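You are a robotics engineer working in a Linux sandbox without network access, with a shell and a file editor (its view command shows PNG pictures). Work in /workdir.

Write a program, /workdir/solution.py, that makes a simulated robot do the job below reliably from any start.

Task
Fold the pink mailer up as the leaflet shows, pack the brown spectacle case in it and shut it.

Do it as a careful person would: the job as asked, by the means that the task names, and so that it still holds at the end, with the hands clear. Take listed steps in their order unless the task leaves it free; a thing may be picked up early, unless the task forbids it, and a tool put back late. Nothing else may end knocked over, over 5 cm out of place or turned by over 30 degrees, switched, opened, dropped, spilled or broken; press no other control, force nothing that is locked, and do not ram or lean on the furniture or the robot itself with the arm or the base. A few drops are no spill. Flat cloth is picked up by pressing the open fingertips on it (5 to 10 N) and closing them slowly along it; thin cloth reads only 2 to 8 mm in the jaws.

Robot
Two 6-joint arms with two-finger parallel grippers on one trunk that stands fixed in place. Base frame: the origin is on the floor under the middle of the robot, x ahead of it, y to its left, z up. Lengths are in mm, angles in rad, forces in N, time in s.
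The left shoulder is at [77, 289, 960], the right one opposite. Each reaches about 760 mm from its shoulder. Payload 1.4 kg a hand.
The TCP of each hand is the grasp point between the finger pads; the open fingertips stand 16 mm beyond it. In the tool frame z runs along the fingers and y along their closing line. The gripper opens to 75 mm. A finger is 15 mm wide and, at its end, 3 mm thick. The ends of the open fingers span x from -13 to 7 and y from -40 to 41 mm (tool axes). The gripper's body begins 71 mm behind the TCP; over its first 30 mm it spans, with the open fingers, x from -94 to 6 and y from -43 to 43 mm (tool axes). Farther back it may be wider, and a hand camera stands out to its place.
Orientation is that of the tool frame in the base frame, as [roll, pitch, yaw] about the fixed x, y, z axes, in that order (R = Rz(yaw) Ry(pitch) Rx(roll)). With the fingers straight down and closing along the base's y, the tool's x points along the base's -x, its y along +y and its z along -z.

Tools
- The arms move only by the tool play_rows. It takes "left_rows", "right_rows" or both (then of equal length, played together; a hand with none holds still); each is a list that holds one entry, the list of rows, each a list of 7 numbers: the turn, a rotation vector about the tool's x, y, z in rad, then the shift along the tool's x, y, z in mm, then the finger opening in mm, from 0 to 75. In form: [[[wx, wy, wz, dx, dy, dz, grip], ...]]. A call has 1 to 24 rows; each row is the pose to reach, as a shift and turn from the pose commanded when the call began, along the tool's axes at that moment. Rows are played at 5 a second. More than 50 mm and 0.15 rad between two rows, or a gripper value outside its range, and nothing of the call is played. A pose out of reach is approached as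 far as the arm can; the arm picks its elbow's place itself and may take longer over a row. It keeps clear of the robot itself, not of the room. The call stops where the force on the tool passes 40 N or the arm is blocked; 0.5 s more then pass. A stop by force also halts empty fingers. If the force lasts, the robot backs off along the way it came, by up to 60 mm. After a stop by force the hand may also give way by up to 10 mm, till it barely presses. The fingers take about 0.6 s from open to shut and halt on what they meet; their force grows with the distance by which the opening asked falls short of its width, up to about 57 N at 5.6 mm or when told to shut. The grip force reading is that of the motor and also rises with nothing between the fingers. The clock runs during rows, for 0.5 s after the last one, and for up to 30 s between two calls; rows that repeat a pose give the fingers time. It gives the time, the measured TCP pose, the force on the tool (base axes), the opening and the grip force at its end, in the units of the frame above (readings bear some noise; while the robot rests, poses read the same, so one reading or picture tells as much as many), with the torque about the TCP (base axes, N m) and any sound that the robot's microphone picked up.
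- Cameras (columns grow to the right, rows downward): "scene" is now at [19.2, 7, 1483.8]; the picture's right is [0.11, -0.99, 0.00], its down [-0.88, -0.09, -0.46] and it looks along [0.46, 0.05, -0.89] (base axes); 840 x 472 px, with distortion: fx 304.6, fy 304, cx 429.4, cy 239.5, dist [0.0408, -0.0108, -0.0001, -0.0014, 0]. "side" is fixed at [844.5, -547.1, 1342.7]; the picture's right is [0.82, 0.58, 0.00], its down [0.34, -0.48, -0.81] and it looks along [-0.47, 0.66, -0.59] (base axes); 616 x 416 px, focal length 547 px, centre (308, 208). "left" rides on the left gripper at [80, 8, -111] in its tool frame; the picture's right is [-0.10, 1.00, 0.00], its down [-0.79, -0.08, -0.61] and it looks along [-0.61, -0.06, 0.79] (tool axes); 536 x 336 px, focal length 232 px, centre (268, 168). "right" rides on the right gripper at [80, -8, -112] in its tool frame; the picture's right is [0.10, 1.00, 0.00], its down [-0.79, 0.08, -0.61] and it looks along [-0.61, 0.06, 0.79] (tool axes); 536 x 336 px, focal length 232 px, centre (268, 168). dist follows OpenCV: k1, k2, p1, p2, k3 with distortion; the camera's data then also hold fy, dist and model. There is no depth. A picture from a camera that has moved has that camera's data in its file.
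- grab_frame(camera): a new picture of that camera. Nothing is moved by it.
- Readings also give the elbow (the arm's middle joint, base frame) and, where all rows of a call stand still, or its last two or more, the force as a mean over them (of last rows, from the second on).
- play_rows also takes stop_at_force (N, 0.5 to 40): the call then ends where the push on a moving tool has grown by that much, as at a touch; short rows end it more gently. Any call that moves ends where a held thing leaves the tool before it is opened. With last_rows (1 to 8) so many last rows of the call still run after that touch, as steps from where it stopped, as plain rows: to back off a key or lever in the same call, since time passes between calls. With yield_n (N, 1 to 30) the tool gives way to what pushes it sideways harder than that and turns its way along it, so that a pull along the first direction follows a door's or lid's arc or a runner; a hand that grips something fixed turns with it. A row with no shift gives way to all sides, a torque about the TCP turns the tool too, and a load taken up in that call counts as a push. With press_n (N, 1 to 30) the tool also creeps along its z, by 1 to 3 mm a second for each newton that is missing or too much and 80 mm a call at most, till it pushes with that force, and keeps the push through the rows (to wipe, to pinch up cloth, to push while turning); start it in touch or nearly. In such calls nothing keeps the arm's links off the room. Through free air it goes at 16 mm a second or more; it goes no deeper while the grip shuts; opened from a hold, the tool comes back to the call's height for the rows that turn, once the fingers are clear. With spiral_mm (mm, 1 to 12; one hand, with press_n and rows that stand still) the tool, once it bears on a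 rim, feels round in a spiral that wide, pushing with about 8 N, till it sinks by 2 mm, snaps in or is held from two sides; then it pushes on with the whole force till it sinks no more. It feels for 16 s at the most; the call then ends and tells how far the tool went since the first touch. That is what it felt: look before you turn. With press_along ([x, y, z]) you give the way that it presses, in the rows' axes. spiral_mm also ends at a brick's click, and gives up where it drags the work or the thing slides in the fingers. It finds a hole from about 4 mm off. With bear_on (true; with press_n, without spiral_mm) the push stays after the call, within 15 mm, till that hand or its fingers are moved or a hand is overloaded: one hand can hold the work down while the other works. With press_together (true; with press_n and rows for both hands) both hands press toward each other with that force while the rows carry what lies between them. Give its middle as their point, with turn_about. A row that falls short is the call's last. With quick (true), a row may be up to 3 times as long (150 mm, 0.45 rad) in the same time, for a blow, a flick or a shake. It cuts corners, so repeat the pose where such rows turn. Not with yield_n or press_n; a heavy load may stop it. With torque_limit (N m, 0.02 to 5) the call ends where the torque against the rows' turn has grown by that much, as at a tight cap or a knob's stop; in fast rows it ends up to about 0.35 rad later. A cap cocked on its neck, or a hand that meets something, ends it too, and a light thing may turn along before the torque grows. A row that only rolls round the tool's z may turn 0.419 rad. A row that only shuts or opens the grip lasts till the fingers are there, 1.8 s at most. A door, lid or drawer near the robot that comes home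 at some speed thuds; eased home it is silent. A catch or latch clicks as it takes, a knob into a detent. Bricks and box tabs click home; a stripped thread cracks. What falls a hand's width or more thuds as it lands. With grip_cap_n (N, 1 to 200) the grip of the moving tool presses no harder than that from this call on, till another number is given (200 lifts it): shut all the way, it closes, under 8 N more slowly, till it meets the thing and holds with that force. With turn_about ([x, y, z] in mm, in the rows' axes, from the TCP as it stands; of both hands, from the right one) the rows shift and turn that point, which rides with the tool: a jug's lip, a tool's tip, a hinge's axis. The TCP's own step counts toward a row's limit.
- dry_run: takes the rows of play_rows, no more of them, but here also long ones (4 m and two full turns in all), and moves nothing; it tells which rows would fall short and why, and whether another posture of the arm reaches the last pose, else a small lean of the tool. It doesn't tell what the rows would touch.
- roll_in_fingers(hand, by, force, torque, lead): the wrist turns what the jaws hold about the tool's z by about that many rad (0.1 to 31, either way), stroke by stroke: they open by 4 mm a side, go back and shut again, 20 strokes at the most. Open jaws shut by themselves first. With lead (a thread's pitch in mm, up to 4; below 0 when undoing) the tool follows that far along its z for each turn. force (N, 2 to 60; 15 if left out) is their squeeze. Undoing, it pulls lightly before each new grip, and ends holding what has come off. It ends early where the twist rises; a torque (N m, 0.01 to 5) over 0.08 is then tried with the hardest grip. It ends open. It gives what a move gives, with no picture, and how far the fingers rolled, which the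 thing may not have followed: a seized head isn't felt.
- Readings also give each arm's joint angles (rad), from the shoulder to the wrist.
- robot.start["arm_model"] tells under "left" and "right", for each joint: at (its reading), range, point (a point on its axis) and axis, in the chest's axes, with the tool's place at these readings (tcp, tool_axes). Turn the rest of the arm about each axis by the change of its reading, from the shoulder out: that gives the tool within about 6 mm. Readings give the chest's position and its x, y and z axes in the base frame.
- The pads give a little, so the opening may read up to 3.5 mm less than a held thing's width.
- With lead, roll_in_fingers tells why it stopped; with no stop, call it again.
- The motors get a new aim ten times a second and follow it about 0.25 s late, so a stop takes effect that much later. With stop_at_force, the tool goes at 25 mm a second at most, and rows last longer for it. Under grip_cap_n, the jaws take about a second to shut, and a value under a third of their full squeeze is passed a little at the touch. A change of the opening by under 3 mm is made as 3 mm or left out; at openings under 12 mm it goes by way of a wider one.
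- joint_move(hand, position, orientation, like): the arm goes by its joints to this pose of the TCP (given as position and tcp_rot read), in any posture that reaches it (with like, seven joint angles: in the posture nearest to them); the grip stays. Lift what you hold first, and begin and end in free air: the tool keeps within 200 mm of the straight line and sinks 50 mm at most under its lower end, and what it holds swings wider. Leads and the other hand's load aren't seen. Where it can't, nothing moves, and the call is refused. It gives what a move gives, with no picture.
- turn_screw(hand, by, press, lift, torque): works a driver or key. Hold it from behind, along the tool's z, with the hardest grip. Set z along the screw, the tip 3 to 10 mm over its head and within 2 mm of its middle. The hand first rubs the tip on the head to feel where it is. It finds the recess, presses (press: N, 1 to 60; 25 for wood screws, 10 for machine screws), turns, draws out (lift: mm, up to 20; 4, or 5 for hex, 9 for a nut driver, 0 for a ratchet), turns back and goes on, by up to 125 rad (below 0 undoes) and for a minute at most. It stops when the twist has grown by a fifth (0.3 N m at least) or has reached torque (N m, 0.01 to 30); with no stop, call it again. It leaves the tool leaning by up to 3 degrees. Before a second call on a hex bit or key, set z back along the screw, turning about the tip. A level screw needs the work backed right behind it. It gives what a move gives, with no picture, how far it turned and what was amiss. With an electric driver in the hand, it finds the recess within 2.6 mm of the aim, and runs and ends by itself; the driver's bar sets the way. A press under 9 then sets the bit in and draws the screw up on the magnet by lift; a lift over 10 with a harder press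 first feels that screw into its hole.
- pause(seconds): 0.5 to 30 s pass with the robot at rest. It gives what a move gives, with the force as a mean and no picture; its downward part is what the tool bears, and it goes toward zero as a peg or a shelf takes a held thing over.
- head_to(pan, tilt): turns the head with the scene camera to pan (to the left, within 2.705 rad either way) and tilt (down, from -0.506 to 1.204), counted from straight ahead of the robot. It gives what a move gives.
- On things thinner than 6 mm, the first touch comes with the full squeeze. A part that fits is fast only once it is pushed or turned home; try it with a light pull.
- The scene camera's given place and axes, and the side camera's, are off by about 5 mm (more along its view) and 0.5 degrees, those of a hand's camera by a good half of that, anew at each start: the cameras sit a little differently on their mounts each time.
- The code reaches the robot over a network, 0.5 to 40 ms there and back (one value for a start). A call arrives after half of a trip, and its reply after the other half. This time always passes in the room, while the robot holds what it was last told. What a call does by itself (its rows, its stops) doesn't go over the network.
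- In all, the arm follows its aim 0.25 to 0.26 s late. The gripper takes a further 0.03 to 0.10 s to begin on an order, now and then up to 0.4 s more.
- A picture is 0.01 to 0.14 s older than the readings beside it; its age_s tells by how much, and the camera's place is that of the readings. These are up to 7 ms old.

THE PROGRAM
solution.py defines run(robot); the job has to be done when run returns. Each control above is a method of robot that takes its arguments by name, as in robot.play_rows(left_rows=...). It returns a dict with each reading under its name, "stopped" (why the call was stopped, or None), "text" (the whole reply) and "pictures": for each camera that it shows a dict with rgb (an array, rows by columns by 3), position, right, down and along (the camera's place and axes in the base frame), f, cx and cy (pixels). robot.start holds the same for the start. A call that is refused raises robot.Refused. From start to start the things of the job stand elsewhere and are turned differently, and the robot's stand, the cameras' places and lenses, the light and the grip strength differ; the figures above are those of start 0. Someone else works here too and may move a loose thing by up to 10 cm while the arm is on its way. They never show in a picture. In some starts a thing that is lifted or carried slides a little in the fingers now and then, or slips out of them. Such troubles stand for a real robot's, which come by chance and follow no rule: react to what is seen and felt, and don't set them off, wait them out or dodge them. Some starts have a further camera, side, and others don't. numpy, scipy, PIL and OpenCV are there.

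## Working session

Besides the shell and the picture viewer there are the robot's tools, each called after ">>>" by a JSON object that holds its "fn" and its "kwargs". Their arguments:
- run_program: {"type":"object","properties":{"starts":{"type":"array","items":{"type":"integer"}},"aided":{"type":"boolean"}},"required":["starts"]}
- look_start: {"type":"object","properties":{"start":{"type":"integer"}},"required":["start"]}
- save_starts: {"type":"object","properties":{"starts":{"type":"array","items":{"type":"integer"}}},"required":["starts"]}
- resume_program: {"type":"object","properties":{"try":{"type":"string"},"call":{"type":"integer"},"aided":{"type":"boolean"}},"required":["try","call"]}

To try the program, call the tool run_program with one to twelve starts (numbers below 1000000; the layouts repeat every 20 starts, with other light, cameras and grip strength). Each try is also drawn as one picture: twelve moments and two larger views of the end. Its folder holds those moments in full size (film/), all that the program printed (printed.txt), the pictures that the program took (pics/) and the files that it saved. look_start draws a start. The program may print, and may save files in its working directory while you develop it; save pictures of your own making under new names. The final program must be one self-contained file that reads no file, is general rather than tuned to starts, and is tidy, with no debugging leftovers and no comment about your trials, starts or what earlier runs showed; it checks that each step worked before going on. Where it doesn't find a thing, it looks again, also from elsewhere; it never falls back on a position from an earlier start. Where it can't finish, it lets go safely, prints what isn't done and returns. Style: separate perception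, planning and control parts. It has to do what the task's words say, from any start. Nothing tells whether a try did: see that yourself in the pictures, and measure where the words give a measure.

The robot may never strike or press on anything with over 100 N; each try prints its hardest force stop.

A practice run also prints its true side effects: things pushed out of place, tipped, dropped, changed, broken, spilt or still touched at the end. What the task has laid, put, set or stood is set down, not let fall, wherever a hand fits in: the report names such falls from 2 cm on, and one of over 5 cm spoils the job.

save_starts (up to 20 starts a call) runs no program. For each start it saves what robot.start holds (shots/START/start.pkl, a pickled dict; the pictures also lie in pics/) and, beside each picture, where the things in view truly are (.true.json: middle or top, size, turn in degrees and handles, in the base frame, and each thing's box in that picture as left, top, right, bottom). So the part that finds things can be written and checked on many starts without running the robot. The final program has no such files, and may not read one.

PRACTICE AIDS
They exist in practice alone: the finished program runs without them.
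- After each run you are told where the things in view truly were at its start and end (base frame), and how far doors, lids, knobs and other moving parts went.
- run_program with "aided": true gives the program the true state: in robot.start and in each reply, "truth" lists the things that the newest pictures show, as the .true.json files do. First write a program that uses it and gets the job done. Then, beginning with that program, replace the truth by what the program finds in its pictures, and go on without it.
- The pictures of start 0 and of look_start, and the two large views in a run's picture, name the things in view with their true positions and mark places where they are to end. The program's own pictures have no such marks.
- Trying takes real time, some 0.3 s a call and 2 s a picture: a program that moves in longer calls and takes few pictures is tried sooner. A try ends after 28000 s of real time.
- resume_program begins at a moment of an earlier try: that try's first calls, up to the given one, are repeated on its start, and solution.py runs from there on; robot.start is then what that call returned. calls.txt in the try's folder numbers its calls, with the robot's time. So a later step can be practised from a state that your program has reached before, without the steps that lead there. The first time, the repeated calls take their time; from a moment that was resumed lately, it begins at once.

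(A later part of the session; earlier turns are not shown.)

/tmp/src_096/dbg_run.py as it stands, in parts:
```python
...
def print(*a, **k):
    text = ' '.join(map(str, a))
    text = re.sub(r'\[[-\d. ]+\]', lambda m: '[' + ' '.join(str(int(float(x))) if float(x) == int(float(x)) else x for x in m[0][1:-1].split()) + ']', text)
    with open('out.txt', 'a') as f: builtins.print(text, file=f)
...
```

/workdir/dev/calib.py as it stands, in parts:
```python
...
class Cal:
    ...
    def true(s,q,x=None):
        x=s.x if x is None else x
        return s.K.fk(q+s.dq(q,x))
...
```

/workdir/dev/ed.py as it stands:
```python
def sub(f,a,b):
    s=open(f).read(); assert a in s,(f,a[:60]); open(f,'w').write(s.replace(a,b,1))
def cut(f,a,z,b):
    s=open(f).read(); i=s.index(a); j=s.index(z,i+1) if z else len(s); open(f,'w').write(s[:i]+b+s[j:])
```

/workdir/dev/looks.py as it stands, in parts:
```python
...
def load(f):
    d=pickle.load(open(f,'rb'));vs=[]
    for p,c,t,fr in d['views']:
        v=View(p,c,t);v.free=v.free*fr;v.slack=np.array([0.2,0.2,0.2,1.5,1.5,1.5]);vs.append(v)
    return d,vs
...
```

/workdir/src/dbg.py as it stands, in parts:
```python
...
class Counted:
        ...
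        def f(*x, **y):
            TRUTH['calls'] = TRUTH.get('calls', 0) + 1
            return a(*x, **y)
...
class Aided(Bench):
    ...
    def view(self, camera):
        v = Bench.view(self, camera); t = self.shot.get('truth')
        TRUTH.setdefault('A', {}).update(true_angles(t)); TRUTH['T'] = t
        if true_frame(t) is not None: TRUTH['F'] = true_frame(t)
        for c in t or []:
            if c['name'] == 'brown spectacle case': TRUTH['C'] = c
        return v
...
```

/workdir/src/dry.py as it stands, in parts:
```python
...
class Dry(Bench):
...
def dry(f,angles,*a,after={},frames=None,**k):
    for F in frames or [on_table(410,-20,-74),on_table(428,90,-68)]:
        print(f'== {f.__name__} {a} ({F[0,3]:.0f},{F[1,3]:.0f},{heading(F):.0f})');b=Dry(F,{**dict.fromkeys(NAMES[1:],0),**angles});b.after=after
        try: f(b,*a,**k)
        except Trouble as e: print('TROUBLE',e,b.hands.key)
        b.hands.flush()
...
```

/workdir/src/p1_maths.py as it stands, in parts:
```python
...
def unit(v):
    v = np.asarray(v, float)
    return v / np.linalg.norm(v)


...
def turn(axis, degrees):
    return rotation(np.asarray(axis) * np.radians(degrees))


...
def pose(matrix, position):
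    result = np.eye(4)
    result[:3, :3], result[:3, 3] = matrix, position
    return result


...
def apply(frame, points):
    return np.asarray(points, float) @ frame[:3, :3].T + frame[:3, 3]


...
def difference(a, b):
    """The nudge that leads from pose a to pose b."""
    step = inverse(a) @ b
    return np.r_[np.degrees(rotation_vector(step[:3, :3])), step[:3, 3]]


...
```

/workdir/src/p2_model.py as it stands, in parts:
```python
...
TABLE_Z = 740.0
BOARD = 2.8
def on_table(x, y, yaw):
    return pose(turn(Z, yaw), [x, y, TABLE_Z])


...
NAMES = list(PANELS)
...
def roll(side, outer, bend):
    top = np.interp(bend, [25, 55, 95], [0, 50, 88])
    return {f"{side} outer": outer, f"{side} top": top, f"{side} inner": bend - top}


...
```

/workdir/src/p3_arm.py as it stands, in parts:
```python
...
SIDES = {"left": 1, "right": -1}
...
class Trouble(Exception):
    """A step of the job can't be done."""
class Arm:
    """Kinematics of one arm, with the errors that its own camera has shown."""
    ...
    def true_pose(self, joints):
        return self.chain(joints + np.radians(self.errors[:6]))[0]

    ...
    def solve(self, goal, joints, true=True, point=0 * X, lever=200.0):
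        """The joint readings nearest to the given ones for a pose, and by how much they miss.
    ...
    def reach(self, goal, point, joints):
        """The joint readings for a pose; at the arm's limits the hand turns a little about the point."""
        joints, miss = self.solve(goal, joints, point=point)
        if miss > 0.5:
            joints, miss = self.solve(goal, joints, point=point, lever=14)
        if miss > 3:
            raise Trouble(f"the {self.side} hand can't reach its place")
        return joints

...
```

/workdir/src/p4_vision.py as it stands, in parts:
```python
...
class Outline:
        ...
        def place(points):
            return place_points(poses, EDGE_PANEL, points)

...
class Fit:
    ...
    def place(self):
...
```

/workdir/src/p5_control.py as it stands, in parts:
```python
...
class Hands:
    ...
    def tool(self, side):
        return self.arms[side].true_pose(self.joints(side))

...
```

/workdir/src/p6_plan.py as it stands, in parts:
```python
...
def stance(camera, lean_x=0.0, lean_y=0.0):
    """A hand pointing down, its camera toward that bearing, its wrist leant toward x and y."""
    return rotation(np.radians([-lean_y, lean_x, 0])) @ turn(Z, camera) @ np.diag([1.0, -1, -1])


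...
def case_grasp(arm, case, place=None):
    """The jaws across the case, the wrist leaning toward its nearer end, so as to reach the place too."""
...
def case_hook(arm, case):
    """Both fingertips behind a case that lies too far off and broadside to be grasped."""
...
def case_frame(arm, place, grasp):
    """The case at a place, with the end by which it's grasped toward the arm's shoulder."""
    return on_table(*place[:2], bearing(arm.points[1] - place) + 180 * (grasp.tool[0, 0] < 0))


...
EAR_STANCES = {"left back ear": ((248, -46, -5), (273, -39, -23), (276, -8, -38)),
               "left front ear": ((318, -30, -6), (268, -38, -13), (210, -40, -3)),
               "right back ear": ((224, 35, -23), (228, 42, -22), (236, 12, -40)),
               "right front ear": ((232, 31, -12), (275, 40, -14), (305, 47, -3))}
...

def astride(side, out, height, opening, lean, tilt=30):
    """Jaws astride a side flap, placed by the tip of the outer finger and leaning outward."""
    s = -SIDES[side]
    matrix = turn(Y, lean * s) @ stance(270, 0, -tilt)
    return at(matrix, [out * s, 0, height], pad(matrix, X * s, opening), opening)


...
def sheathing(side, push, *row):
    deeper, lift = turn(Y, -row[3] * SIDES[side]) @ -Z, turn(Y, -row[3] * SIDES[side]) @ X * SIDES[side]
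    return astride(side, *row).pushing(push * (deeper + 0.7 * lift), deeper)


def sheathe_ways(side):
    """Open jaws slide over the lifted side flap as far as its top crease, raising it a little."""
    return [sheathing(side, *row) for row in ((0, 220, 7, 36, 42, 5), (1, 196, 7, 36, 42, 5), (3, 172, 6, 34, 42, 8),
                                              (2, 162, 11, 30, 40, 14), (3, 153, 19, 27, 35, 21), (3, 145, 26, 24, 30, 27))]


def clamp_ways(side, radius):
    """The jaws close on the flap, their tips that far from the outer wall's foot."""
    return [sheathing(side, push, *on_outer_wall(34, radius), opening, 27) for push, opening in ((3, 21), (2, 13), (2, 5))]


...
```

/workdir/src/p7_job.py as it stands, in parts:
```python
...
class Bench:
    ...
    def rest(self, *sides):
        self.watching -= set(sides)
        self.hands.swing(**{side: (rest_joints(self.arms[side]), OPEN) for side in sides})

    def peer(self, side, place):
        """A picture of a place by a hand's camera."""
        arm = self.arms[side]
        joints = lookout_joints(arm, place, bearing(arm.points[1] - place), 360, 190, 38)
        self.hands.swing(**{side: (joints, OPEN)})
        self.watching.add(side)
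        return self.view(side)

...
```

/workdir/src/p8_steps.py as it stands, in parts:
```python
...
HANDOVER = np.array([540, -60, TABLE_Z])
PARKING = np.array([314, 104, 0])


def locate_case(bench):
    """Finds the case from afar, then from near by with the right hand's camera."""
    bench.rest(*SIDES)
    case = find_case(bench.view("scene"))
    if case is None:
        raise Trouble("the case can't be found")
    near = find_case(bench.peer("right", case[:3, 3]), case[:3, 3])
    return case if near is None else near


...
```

View /tmp/a.png

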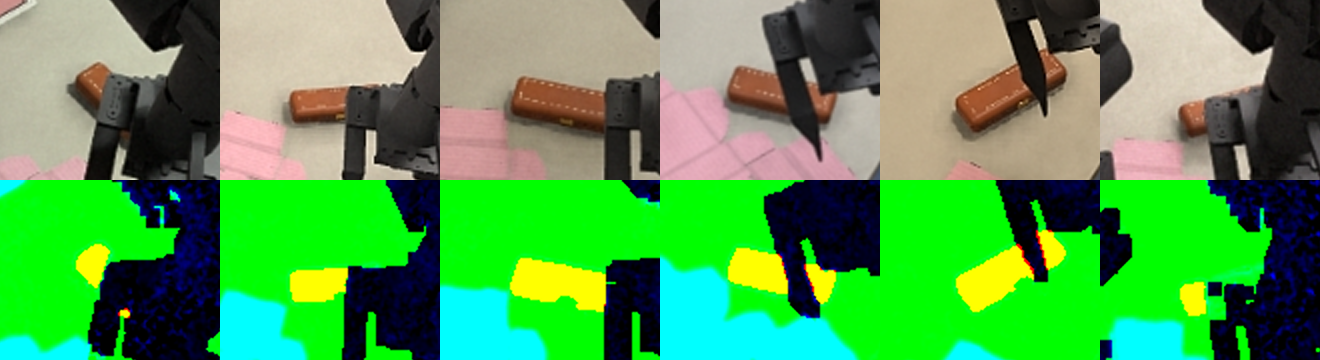

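```bash
cd /workdir/src; python3 - <<'E'
exec(open('/workdir/dev/ed.py').read())
cut('p8_steps.py','def locate_case','    near = find_case','''def search_views(bench):
    """The scene camera's view, then those of the hands from over the table."""
    bench.rest(*SIDES)
    yield bench.view("scene")
    for side, places in SEARCH_PLACES.items():
        for x, y in places:
            yield bench.peer(side, np.array([x, y, TABLE_Z]))
        bench.rest(side)


def locate_case(bench):
    """Finds the case from afar, then from near by with the right hand's camera."""
    case = next((case for case in map(find_case, search_views(bench)) if case is not None), None)
    if case is None:
        raise Trouble("the case can't be found")
    if "left" in bench.watching:
        bench.rest("left")
''')
sub('p8_steps.py','PARKING = np.array([314, 104, 0])\n','PARKING = np.array([314, 104, 0])\nSEARCH_PLACES = {"right": [(620, -250), (560, -50), (420, 50)], "left": [(520, 100), (380, 150)]}\n')
E
cd ..; cat > dev/dryall.py <<'E'
exec(open('/workdir/src/dry.py').read())
import json
rng=np.random.default_rng(int(sys.argv[2]) if len(sys.argv)>2 else 0)
class Fast(DryHands):
    def play(s,paths,**o):
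        for side,p in paths.items():
            q=np.array([s.goal[side]]+[x[0] for x in p]);s.jump=max(s.jump,np.abs(np.diff(q,axis=0)).max());s.goal[side],s.load[side],s.opening[side]=p[-1]
_r=Arm.reach;REL=[0]
def reach(a,goal,point,q):
    q=_r(a,goal,point,q);REL[0]=max(REL[0],np.linalg.norm(difference(goal,a.true_pose(q))[:3]));return q
Arm.reach=reach
def bench(F,A):
    b=Dry(F,{**dict.fromkeys(NAMES[1:],0),**A});b.hands.__class__=Fast;b.hands.jump=0;b.hands.reading=dict(b.hands.reading,text='');b.case=pose(turn(Z,4),[11,6,BOARD])
    for a in b.arms.values(): a.errors[:6]=rng.normal(size=6)*[.7,.7,.7,1.8,1.8,3]
    return b
if 'c' in sys.argv[1]:
  for n in range(20):
    T=json.load(open(f'/workdir/shots/{n}/pics/000_scene.true.json'));T=T if isinstance(T,list) else T['things'];t=[x for x in T if 'spectacle' in x['name']][0];out=f'{n} {t["centre"][:2]} {t["yaw"]}'
    for k in range(3):
        b=bench(on_table(425,-20,-70),{});case=on_table(*t['centre'][:2],t['yaw']);place=apply(on_table(425,88 if n in(1,5,6,9) else -20,-70),PARKING);out+=' | '
        for _ in range(4):
            for side,goal in (('right',place),('right',HANDOVER),('left',HANDOVER)):
                g=case_grasp(b.arms[side],case,goal)
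                if g: case=case_frame(b.arms[side],goal,g);out+=side[0]+('P' if goal is place else 'H')+f'{np.degrees(np.arccos(-g.tool[2,2])):.0f}/{abs(g.place()[0]):.0f} ';break
            else:
                for side in ('right','left'):
                    h=case_hook(b.arms[side],case)
                    if h: case=case@pose(np.eye(3),unit(h.tool[:3,0]*[1,1,0])*95);out+='hook ';break
                else: out+='NONE';break
            if g and goal is place: break
    print(out)
if 's' in sys.argv[1]:
    L={'left inner':21,'right inner':21};W={**L,'front':88,'back':76,'left front ear':-39,'right front ear':-39};E={**W,'back':66,'front':80,**{e:83 for e in EAR_STANCES}};R={**E,'back':80,**roll('right',90,179)};T={**R,**roll('left',90,179),'front':90,'back':90};Wg={**T,'left wing':42,'right wing':42};D={**T,'left wing':94,'right wing':94,'tuck':33}
    ears=lambda s:[f'{s} back ear',f'{s} front ear']
    for f,A,*a in [(lift_side_flap,{},'left'),(lift_side_flap,{},'right'),(lift_front_wall,L),(scoop_back_wall,{**L,'front':22}),(raise_back_wall,{**L,'front':22,'back':43}),(raise_front_wall,{**L,'front':22,'back':78}),(fold_ears,W,'left',ears('left')),(fold_ears,W,'right',ears('right')),(shift_tray,E,None),(crease_side_wall,E,'right'),(square_walls,E),(close_side_wall,{**E,**roll('right',25,56)},'right'),(crease_side_wall,R,'left'),(close_side_wall,{**R,**roll('left',25,56)},'left'),(centre_case,T),(bend_wings,T),(double_wing,Wg,'left'),(double_wing,Wg,'right'),(bend_tuck,{**D,'tuck':0}),(crease_lid,D),(fold_tuck,{**D,'lid':38}),(shut_lid,{**D,'lid':38,'tuck':64}),(press_lid,{**D,'lid':83,'tuck':95})]:
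        out=''
        for k in range(10):
            pk=A.get('left outer')==90 and f is not centre_case;c=np.array([[(425,-20,-70),(425,88,-70)],[(398,0,-87),(418,80,-82)]][pk][k%2])+rng.uniform(-1,1,3)*[18,18,8];b=bench(on_table(*c),A);REL[0]=0
            try: f(b,*([on_table(398,0,-87)] if a==[None] else a));out+=f' {REL[0]:.0f}'+(f'(j{b.hands.jump:.1f})' if b.hands.jump>.35 else '')
            except Trouble as e: out+=f' X{c.round().astype(int).tolist()}L{[t.lineno for t in traceback.extract_tb(e.__traceback__) if "p8" in t.filename][-1]}'
        print(f.__name__,*a[:1],out,flush=True)
E
export OMP_NUM_THREADS=1 OPENBLAS_NUM_THREADS=1; python3 dev/dryall.py c > /tmp/c.txt 2>&1 & time python3 dev/dryall.py s; wait; cat /tmp/c.txt
```

```text
lift_side_flap left  0 0 0 0 0 0 0 0 0 0
lift_side_flap right  0 0 0 0(j0.4) 0 0 0 0 0 0
lift_front_wall  0 0 0 0 0 0 0 0 0 0
scoop_back_wall  0 0 0 0 0 0 0 0 0 0
raise_back_wall  0 0 0 0 0 0 0 0 0 0
raise_front_wall  0 0 0 0 0 0 0 0 0 0
fold_ears left  0 0 1 0 X[419, -14, -63]L193 0 0 0 7 0
fold_ears right  0 0 0 7 0 0 0 6 0 0
shift_tray None  0 0 0 0 0 0 0 0 0 0
crease_side_wall right  6 7(j0.8) 10 0 0 0 0 6(j0.8) 7 0
square_walls  0 0 0 0 0 0 0 0 0 0
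close_side_wall right  0 0 0 0 0 0 0 0 0 0
crease_side_wall left  0 0 0 0 0 0 0 0 0 0
close_side_wall left  7 0 X[417, -35, -68]L284 0 7 0 X[427, -22, -62]L284 0 7 0
centre_case  0 0 0 0 0 0 0 0 0 0
bend_wings  0 0 0 0 0 0 0 0 0 0
double_wing left  0 0 0 0 0 0 0 0 0 0
double_wing right  0 0 0 0 0 0 0 0 0 0
bend_tuck  0 0 0 0 0 0 0 0 0 0
crease_lid  0 0 0 0 0 0 0 0 0 0
fold_tuck  0 3 0 0 0 0 0 0 0 0
shut_lid  0 0 0 0 0 0 0 0 0 0
press_lid  0 0 0 0 0 0 0 0 0 0
0 [606.0, -123.0] -175.0 | rP30/0  | rP30/0  | rP30/0 
1 [722.0, -31.0] -129.0 | rP47/40  | rP47/40  | rP47/40 
2 [575.0, -129.0] -60.0 | rP16/20  | rP16/20  | rP16/20 
3 [563.0, -41.0] -128.0 | rP15/20  | rP15/20  | rP15/20 
4 [552.0, -35.0] -73.0 | rP16/20  | rP16/20  | rP16/20 
5 [672.0, -19.0] -26.0 | rP48/20  | rP48/20  | rP48/20 
6 [625.0, 82.0] -34.0 | lH30/0 rP30/0  | lH30/0 rP30/0  | lH30/0 rP30/0 
7 [655.0, -174.0] -77.0 | hook rP15/20  | hook rP15/20  | hook rP15/20 
8 [653.0, 0.0] 94.0 | lH48/55 rP15/20  | lH48/55 rP15/20  | lH48/55 rP15/20 
9 [622.0, -6.0] -87.0 | rP48/0  | rP48/0  | rP48/0 
10 [575.0, -42.0] -98.0 | rP30/0  | rP30/0  | rP30/0 
11 [621.0, -10.0] 158.0 | rP40/0  | rP40/0  | rP40/0 
12 [624.0, -93.0] -149.0 | rP30/0  | rP30/0  | rP30/0 
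13 [574.0, -26.0] -160.0 | rP30/0  | rP30/0  | rP30/0 
14 [522.0, -162.0] 66.0 | rP15/20  | rP15/20  | rP15/20 
15 [670.0, -82.0] 114.0 | lH48/40 rP15/20  | lH48/40 rP15/20  | lH48/40 rP15/20 
16 [535.0, 34.0] -141.0 | rP30/0  | rP30/0  | rP30/0 
17 [553.0, -136.0] 60.0 | rP15/20  | rP15/20  | rP15/20 
18 [726.0, -75.0] 23.0 | rP47/20  | rP47/20  | rP47/20 
19 [520.0, -126.0] -69.0 | rP15/20  | rP15/20  | rP15/20 
real	0m23.794s
user	0m23.639s
sys	0m0.056s
```

```bash
cd /workdir; sed -n '193p;284p' src/p8_steps.py; python3 - <<'E'
s=open('/workdir/dev/dryall.py').read()
s=s.replace("    q=_r(a,goal,point,q);REL[0]=","""    q0=q;q=a.solve(goal,q,point=point)[0];lim=np.flatnonzero((q<=a.limits[0]+1e-3)|(q>=a.limits[1]-1e-3))
    if 'v' in sys.argv[1] and (len(lim) or (abs(q-q0).max()>.35 and q0 is not a.home)):
        fr=[f for f in traceback.extract_stack() if 'p8' in f.filename][-1];SEEN[(fr.name,fr.lineno,a.side,tuple(lim.tolist()))]=(q.round(1),(apply(goal,point)[2]-740).round())
    q=_r(a,goal,point,q0);REL[0]=""").replace("_r=Arm.reach;","SEEN={};_r=Arm.reach;")+"for k,v in SEEN.items(): print(k,v)\n"
open('/workdir/dev/dryall.py','w').write(s)
E
python3 dev/dryall.py sv | grep '^('
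```

```text
        bench.move(side, [above, ways[0].backed(0)])
    bench.move(side, [way.backed(25), way.backed(45), way.backed(45).raised(50)])
('lift_side_flap', 108, 'right', ()) (array([0.7, 1.3, 0.7, 1.2, 2.3, 0.3]), np.float64(2.0))
('fold_ears', 193, 'left', (5,)) (array([ 0.8,  0.5,  2.5, -0.4,  1.4,  2. ]), np.float64(41.0))
('fold_ears', 194, 'left', (5,)) (array([ 0.7,  0.4,  2.6, -0.5,  1.4,  2. ]), np.float64(38.0))
('fold_ears', 192, 'right', (2,)) (array([0.3, 1.5, 0.2, 1.1, 1. , 0.7]), np.float64(95.0))
('fold_ears', 193, 'right', (2,)) (array([0.4, 1.6, 0.2, 0.8, 1. , 0.8]), np.float64(21.0))
('fold_ears', 194, 'right', (2,)) (array([0.3, 1.6, 0.2, 0.9, 1. , 0.8]), np.float64(31.0))
('crease_side_wall', 254, 'right', (3,)) (array([-0. ,  1.5,  0.4,  1.5,  0.9, -0.5]), np.float64(7.0))
('crease_side_wall', 255, 'right', (3,)) (array([ 0. ,  1.5,  0.4,  1.5,  0.9, -0.4]), np.float64(7.0))
('crease_side_wall', 254, 'right', (2,)) (array([ 0.2,  1.4,  0.2,  1.4,  0.8, -0.2]), np.float64(64.0))
('crease_side_wall', 254, 'right', (2, 3)) (array([ 0.2,  1.6,  0.2,  1.5,  0.9, -0.3]), np.float64(7.0))
('crease_side_wall', 255, 'right', (2,)) (array([ 0.3,  1.5,  0.2,  1.3,  0.9, -0.1]), np.float64(11.0))
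('crease_side_wall', 255, 'right', (2, 3)) (array([ 0.2,  1.7,  0.2,  1.5,  0.9, -0.3]), np.float64(7.0))
('crimp_side_wall', 284, 'left', (3,)) (array([0.9, 1.1, 0.9, 1.5, 2.3, 1. ]), np.float64(131.0))
('crimp_side_wall', 278, 'left', (3,)) (array([0.8, 1.2, 0.9, 1.5, 2.2, 1.4]), np.float64(52.0))
('crimp_side_wall', 282, 'left', (3,)) (array([0.8, 1.2, 0.9, 1.5, 2.2, 1.4]), np.float64(52.0))
('hook_lid', 392, 'left', (3,)) (array([-0. ,  1. ,  1. ,  1.5,  0.6, -1. ]), np.float64(150.0))
('unhook_lid', 396, 'left', (3,)) (array([-0. ,  1. ,  1. ,  1.5,  0.6, -1. ]), np.float64(150.0))
```

```bash
cd /workdir/src; python3 - <<'E'
exec(open('/workdir/dev/ed.py').read())
sub('p3_arm.py','lever=14','lever=8')
sub('p6_plan.py','def astride(side, out, height, opening, lean, tilt=30):','def astride(side, out, height, opening, lean, tilt=30, swivel=0):')
sub('p6_plan.py','matrix = turn(Y, lean * s) @ stance(270, 0, -tilt)','matrix = turn(Z, -swivel * s) @ turn(Y, lean * s) @ stance(270, 0, -tilt)')
cut('p6_plan.py','    return [sheathing(side, *row) for row in ((0, 220','def clamp_ways','''    rows = ((0, 220, 7, 36, 42, 5, 16), (1, 196, 7, 36, 42, 5, 16), (3, 172, 6, 34, 42, 8, 10),
            (2, 162, 11, 30, 40, 14, 4), (3, 153, 19, 27, 35, 21), (3, 145, 26, 24, 30, 27))
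    return [sheathing(side, *row) for row in rows]


''')
E
cd ..; python3 dev/dryall.py s | grep 'ears\|side_wall'; cd src; cat x_a.py; ./mk x_a.py
```

```text
fold_ears left  0 0 1 0 17 0 0 0 7 0
fold_ears right  0 0 0 7 0 0 0 6 0 0
crease_side_wall right  0 0 0 0 0 0 0 0 0 0
close_side_wall right  0 0 0 0 0 0 0 0 0 0
crease_side_wall left  0 0 0 0 0 0 0 0 0 0
close_side_wall left  7 0 13 0 7 0 15 0 7 0
def main(robot): do_job(Aided(robot))
```

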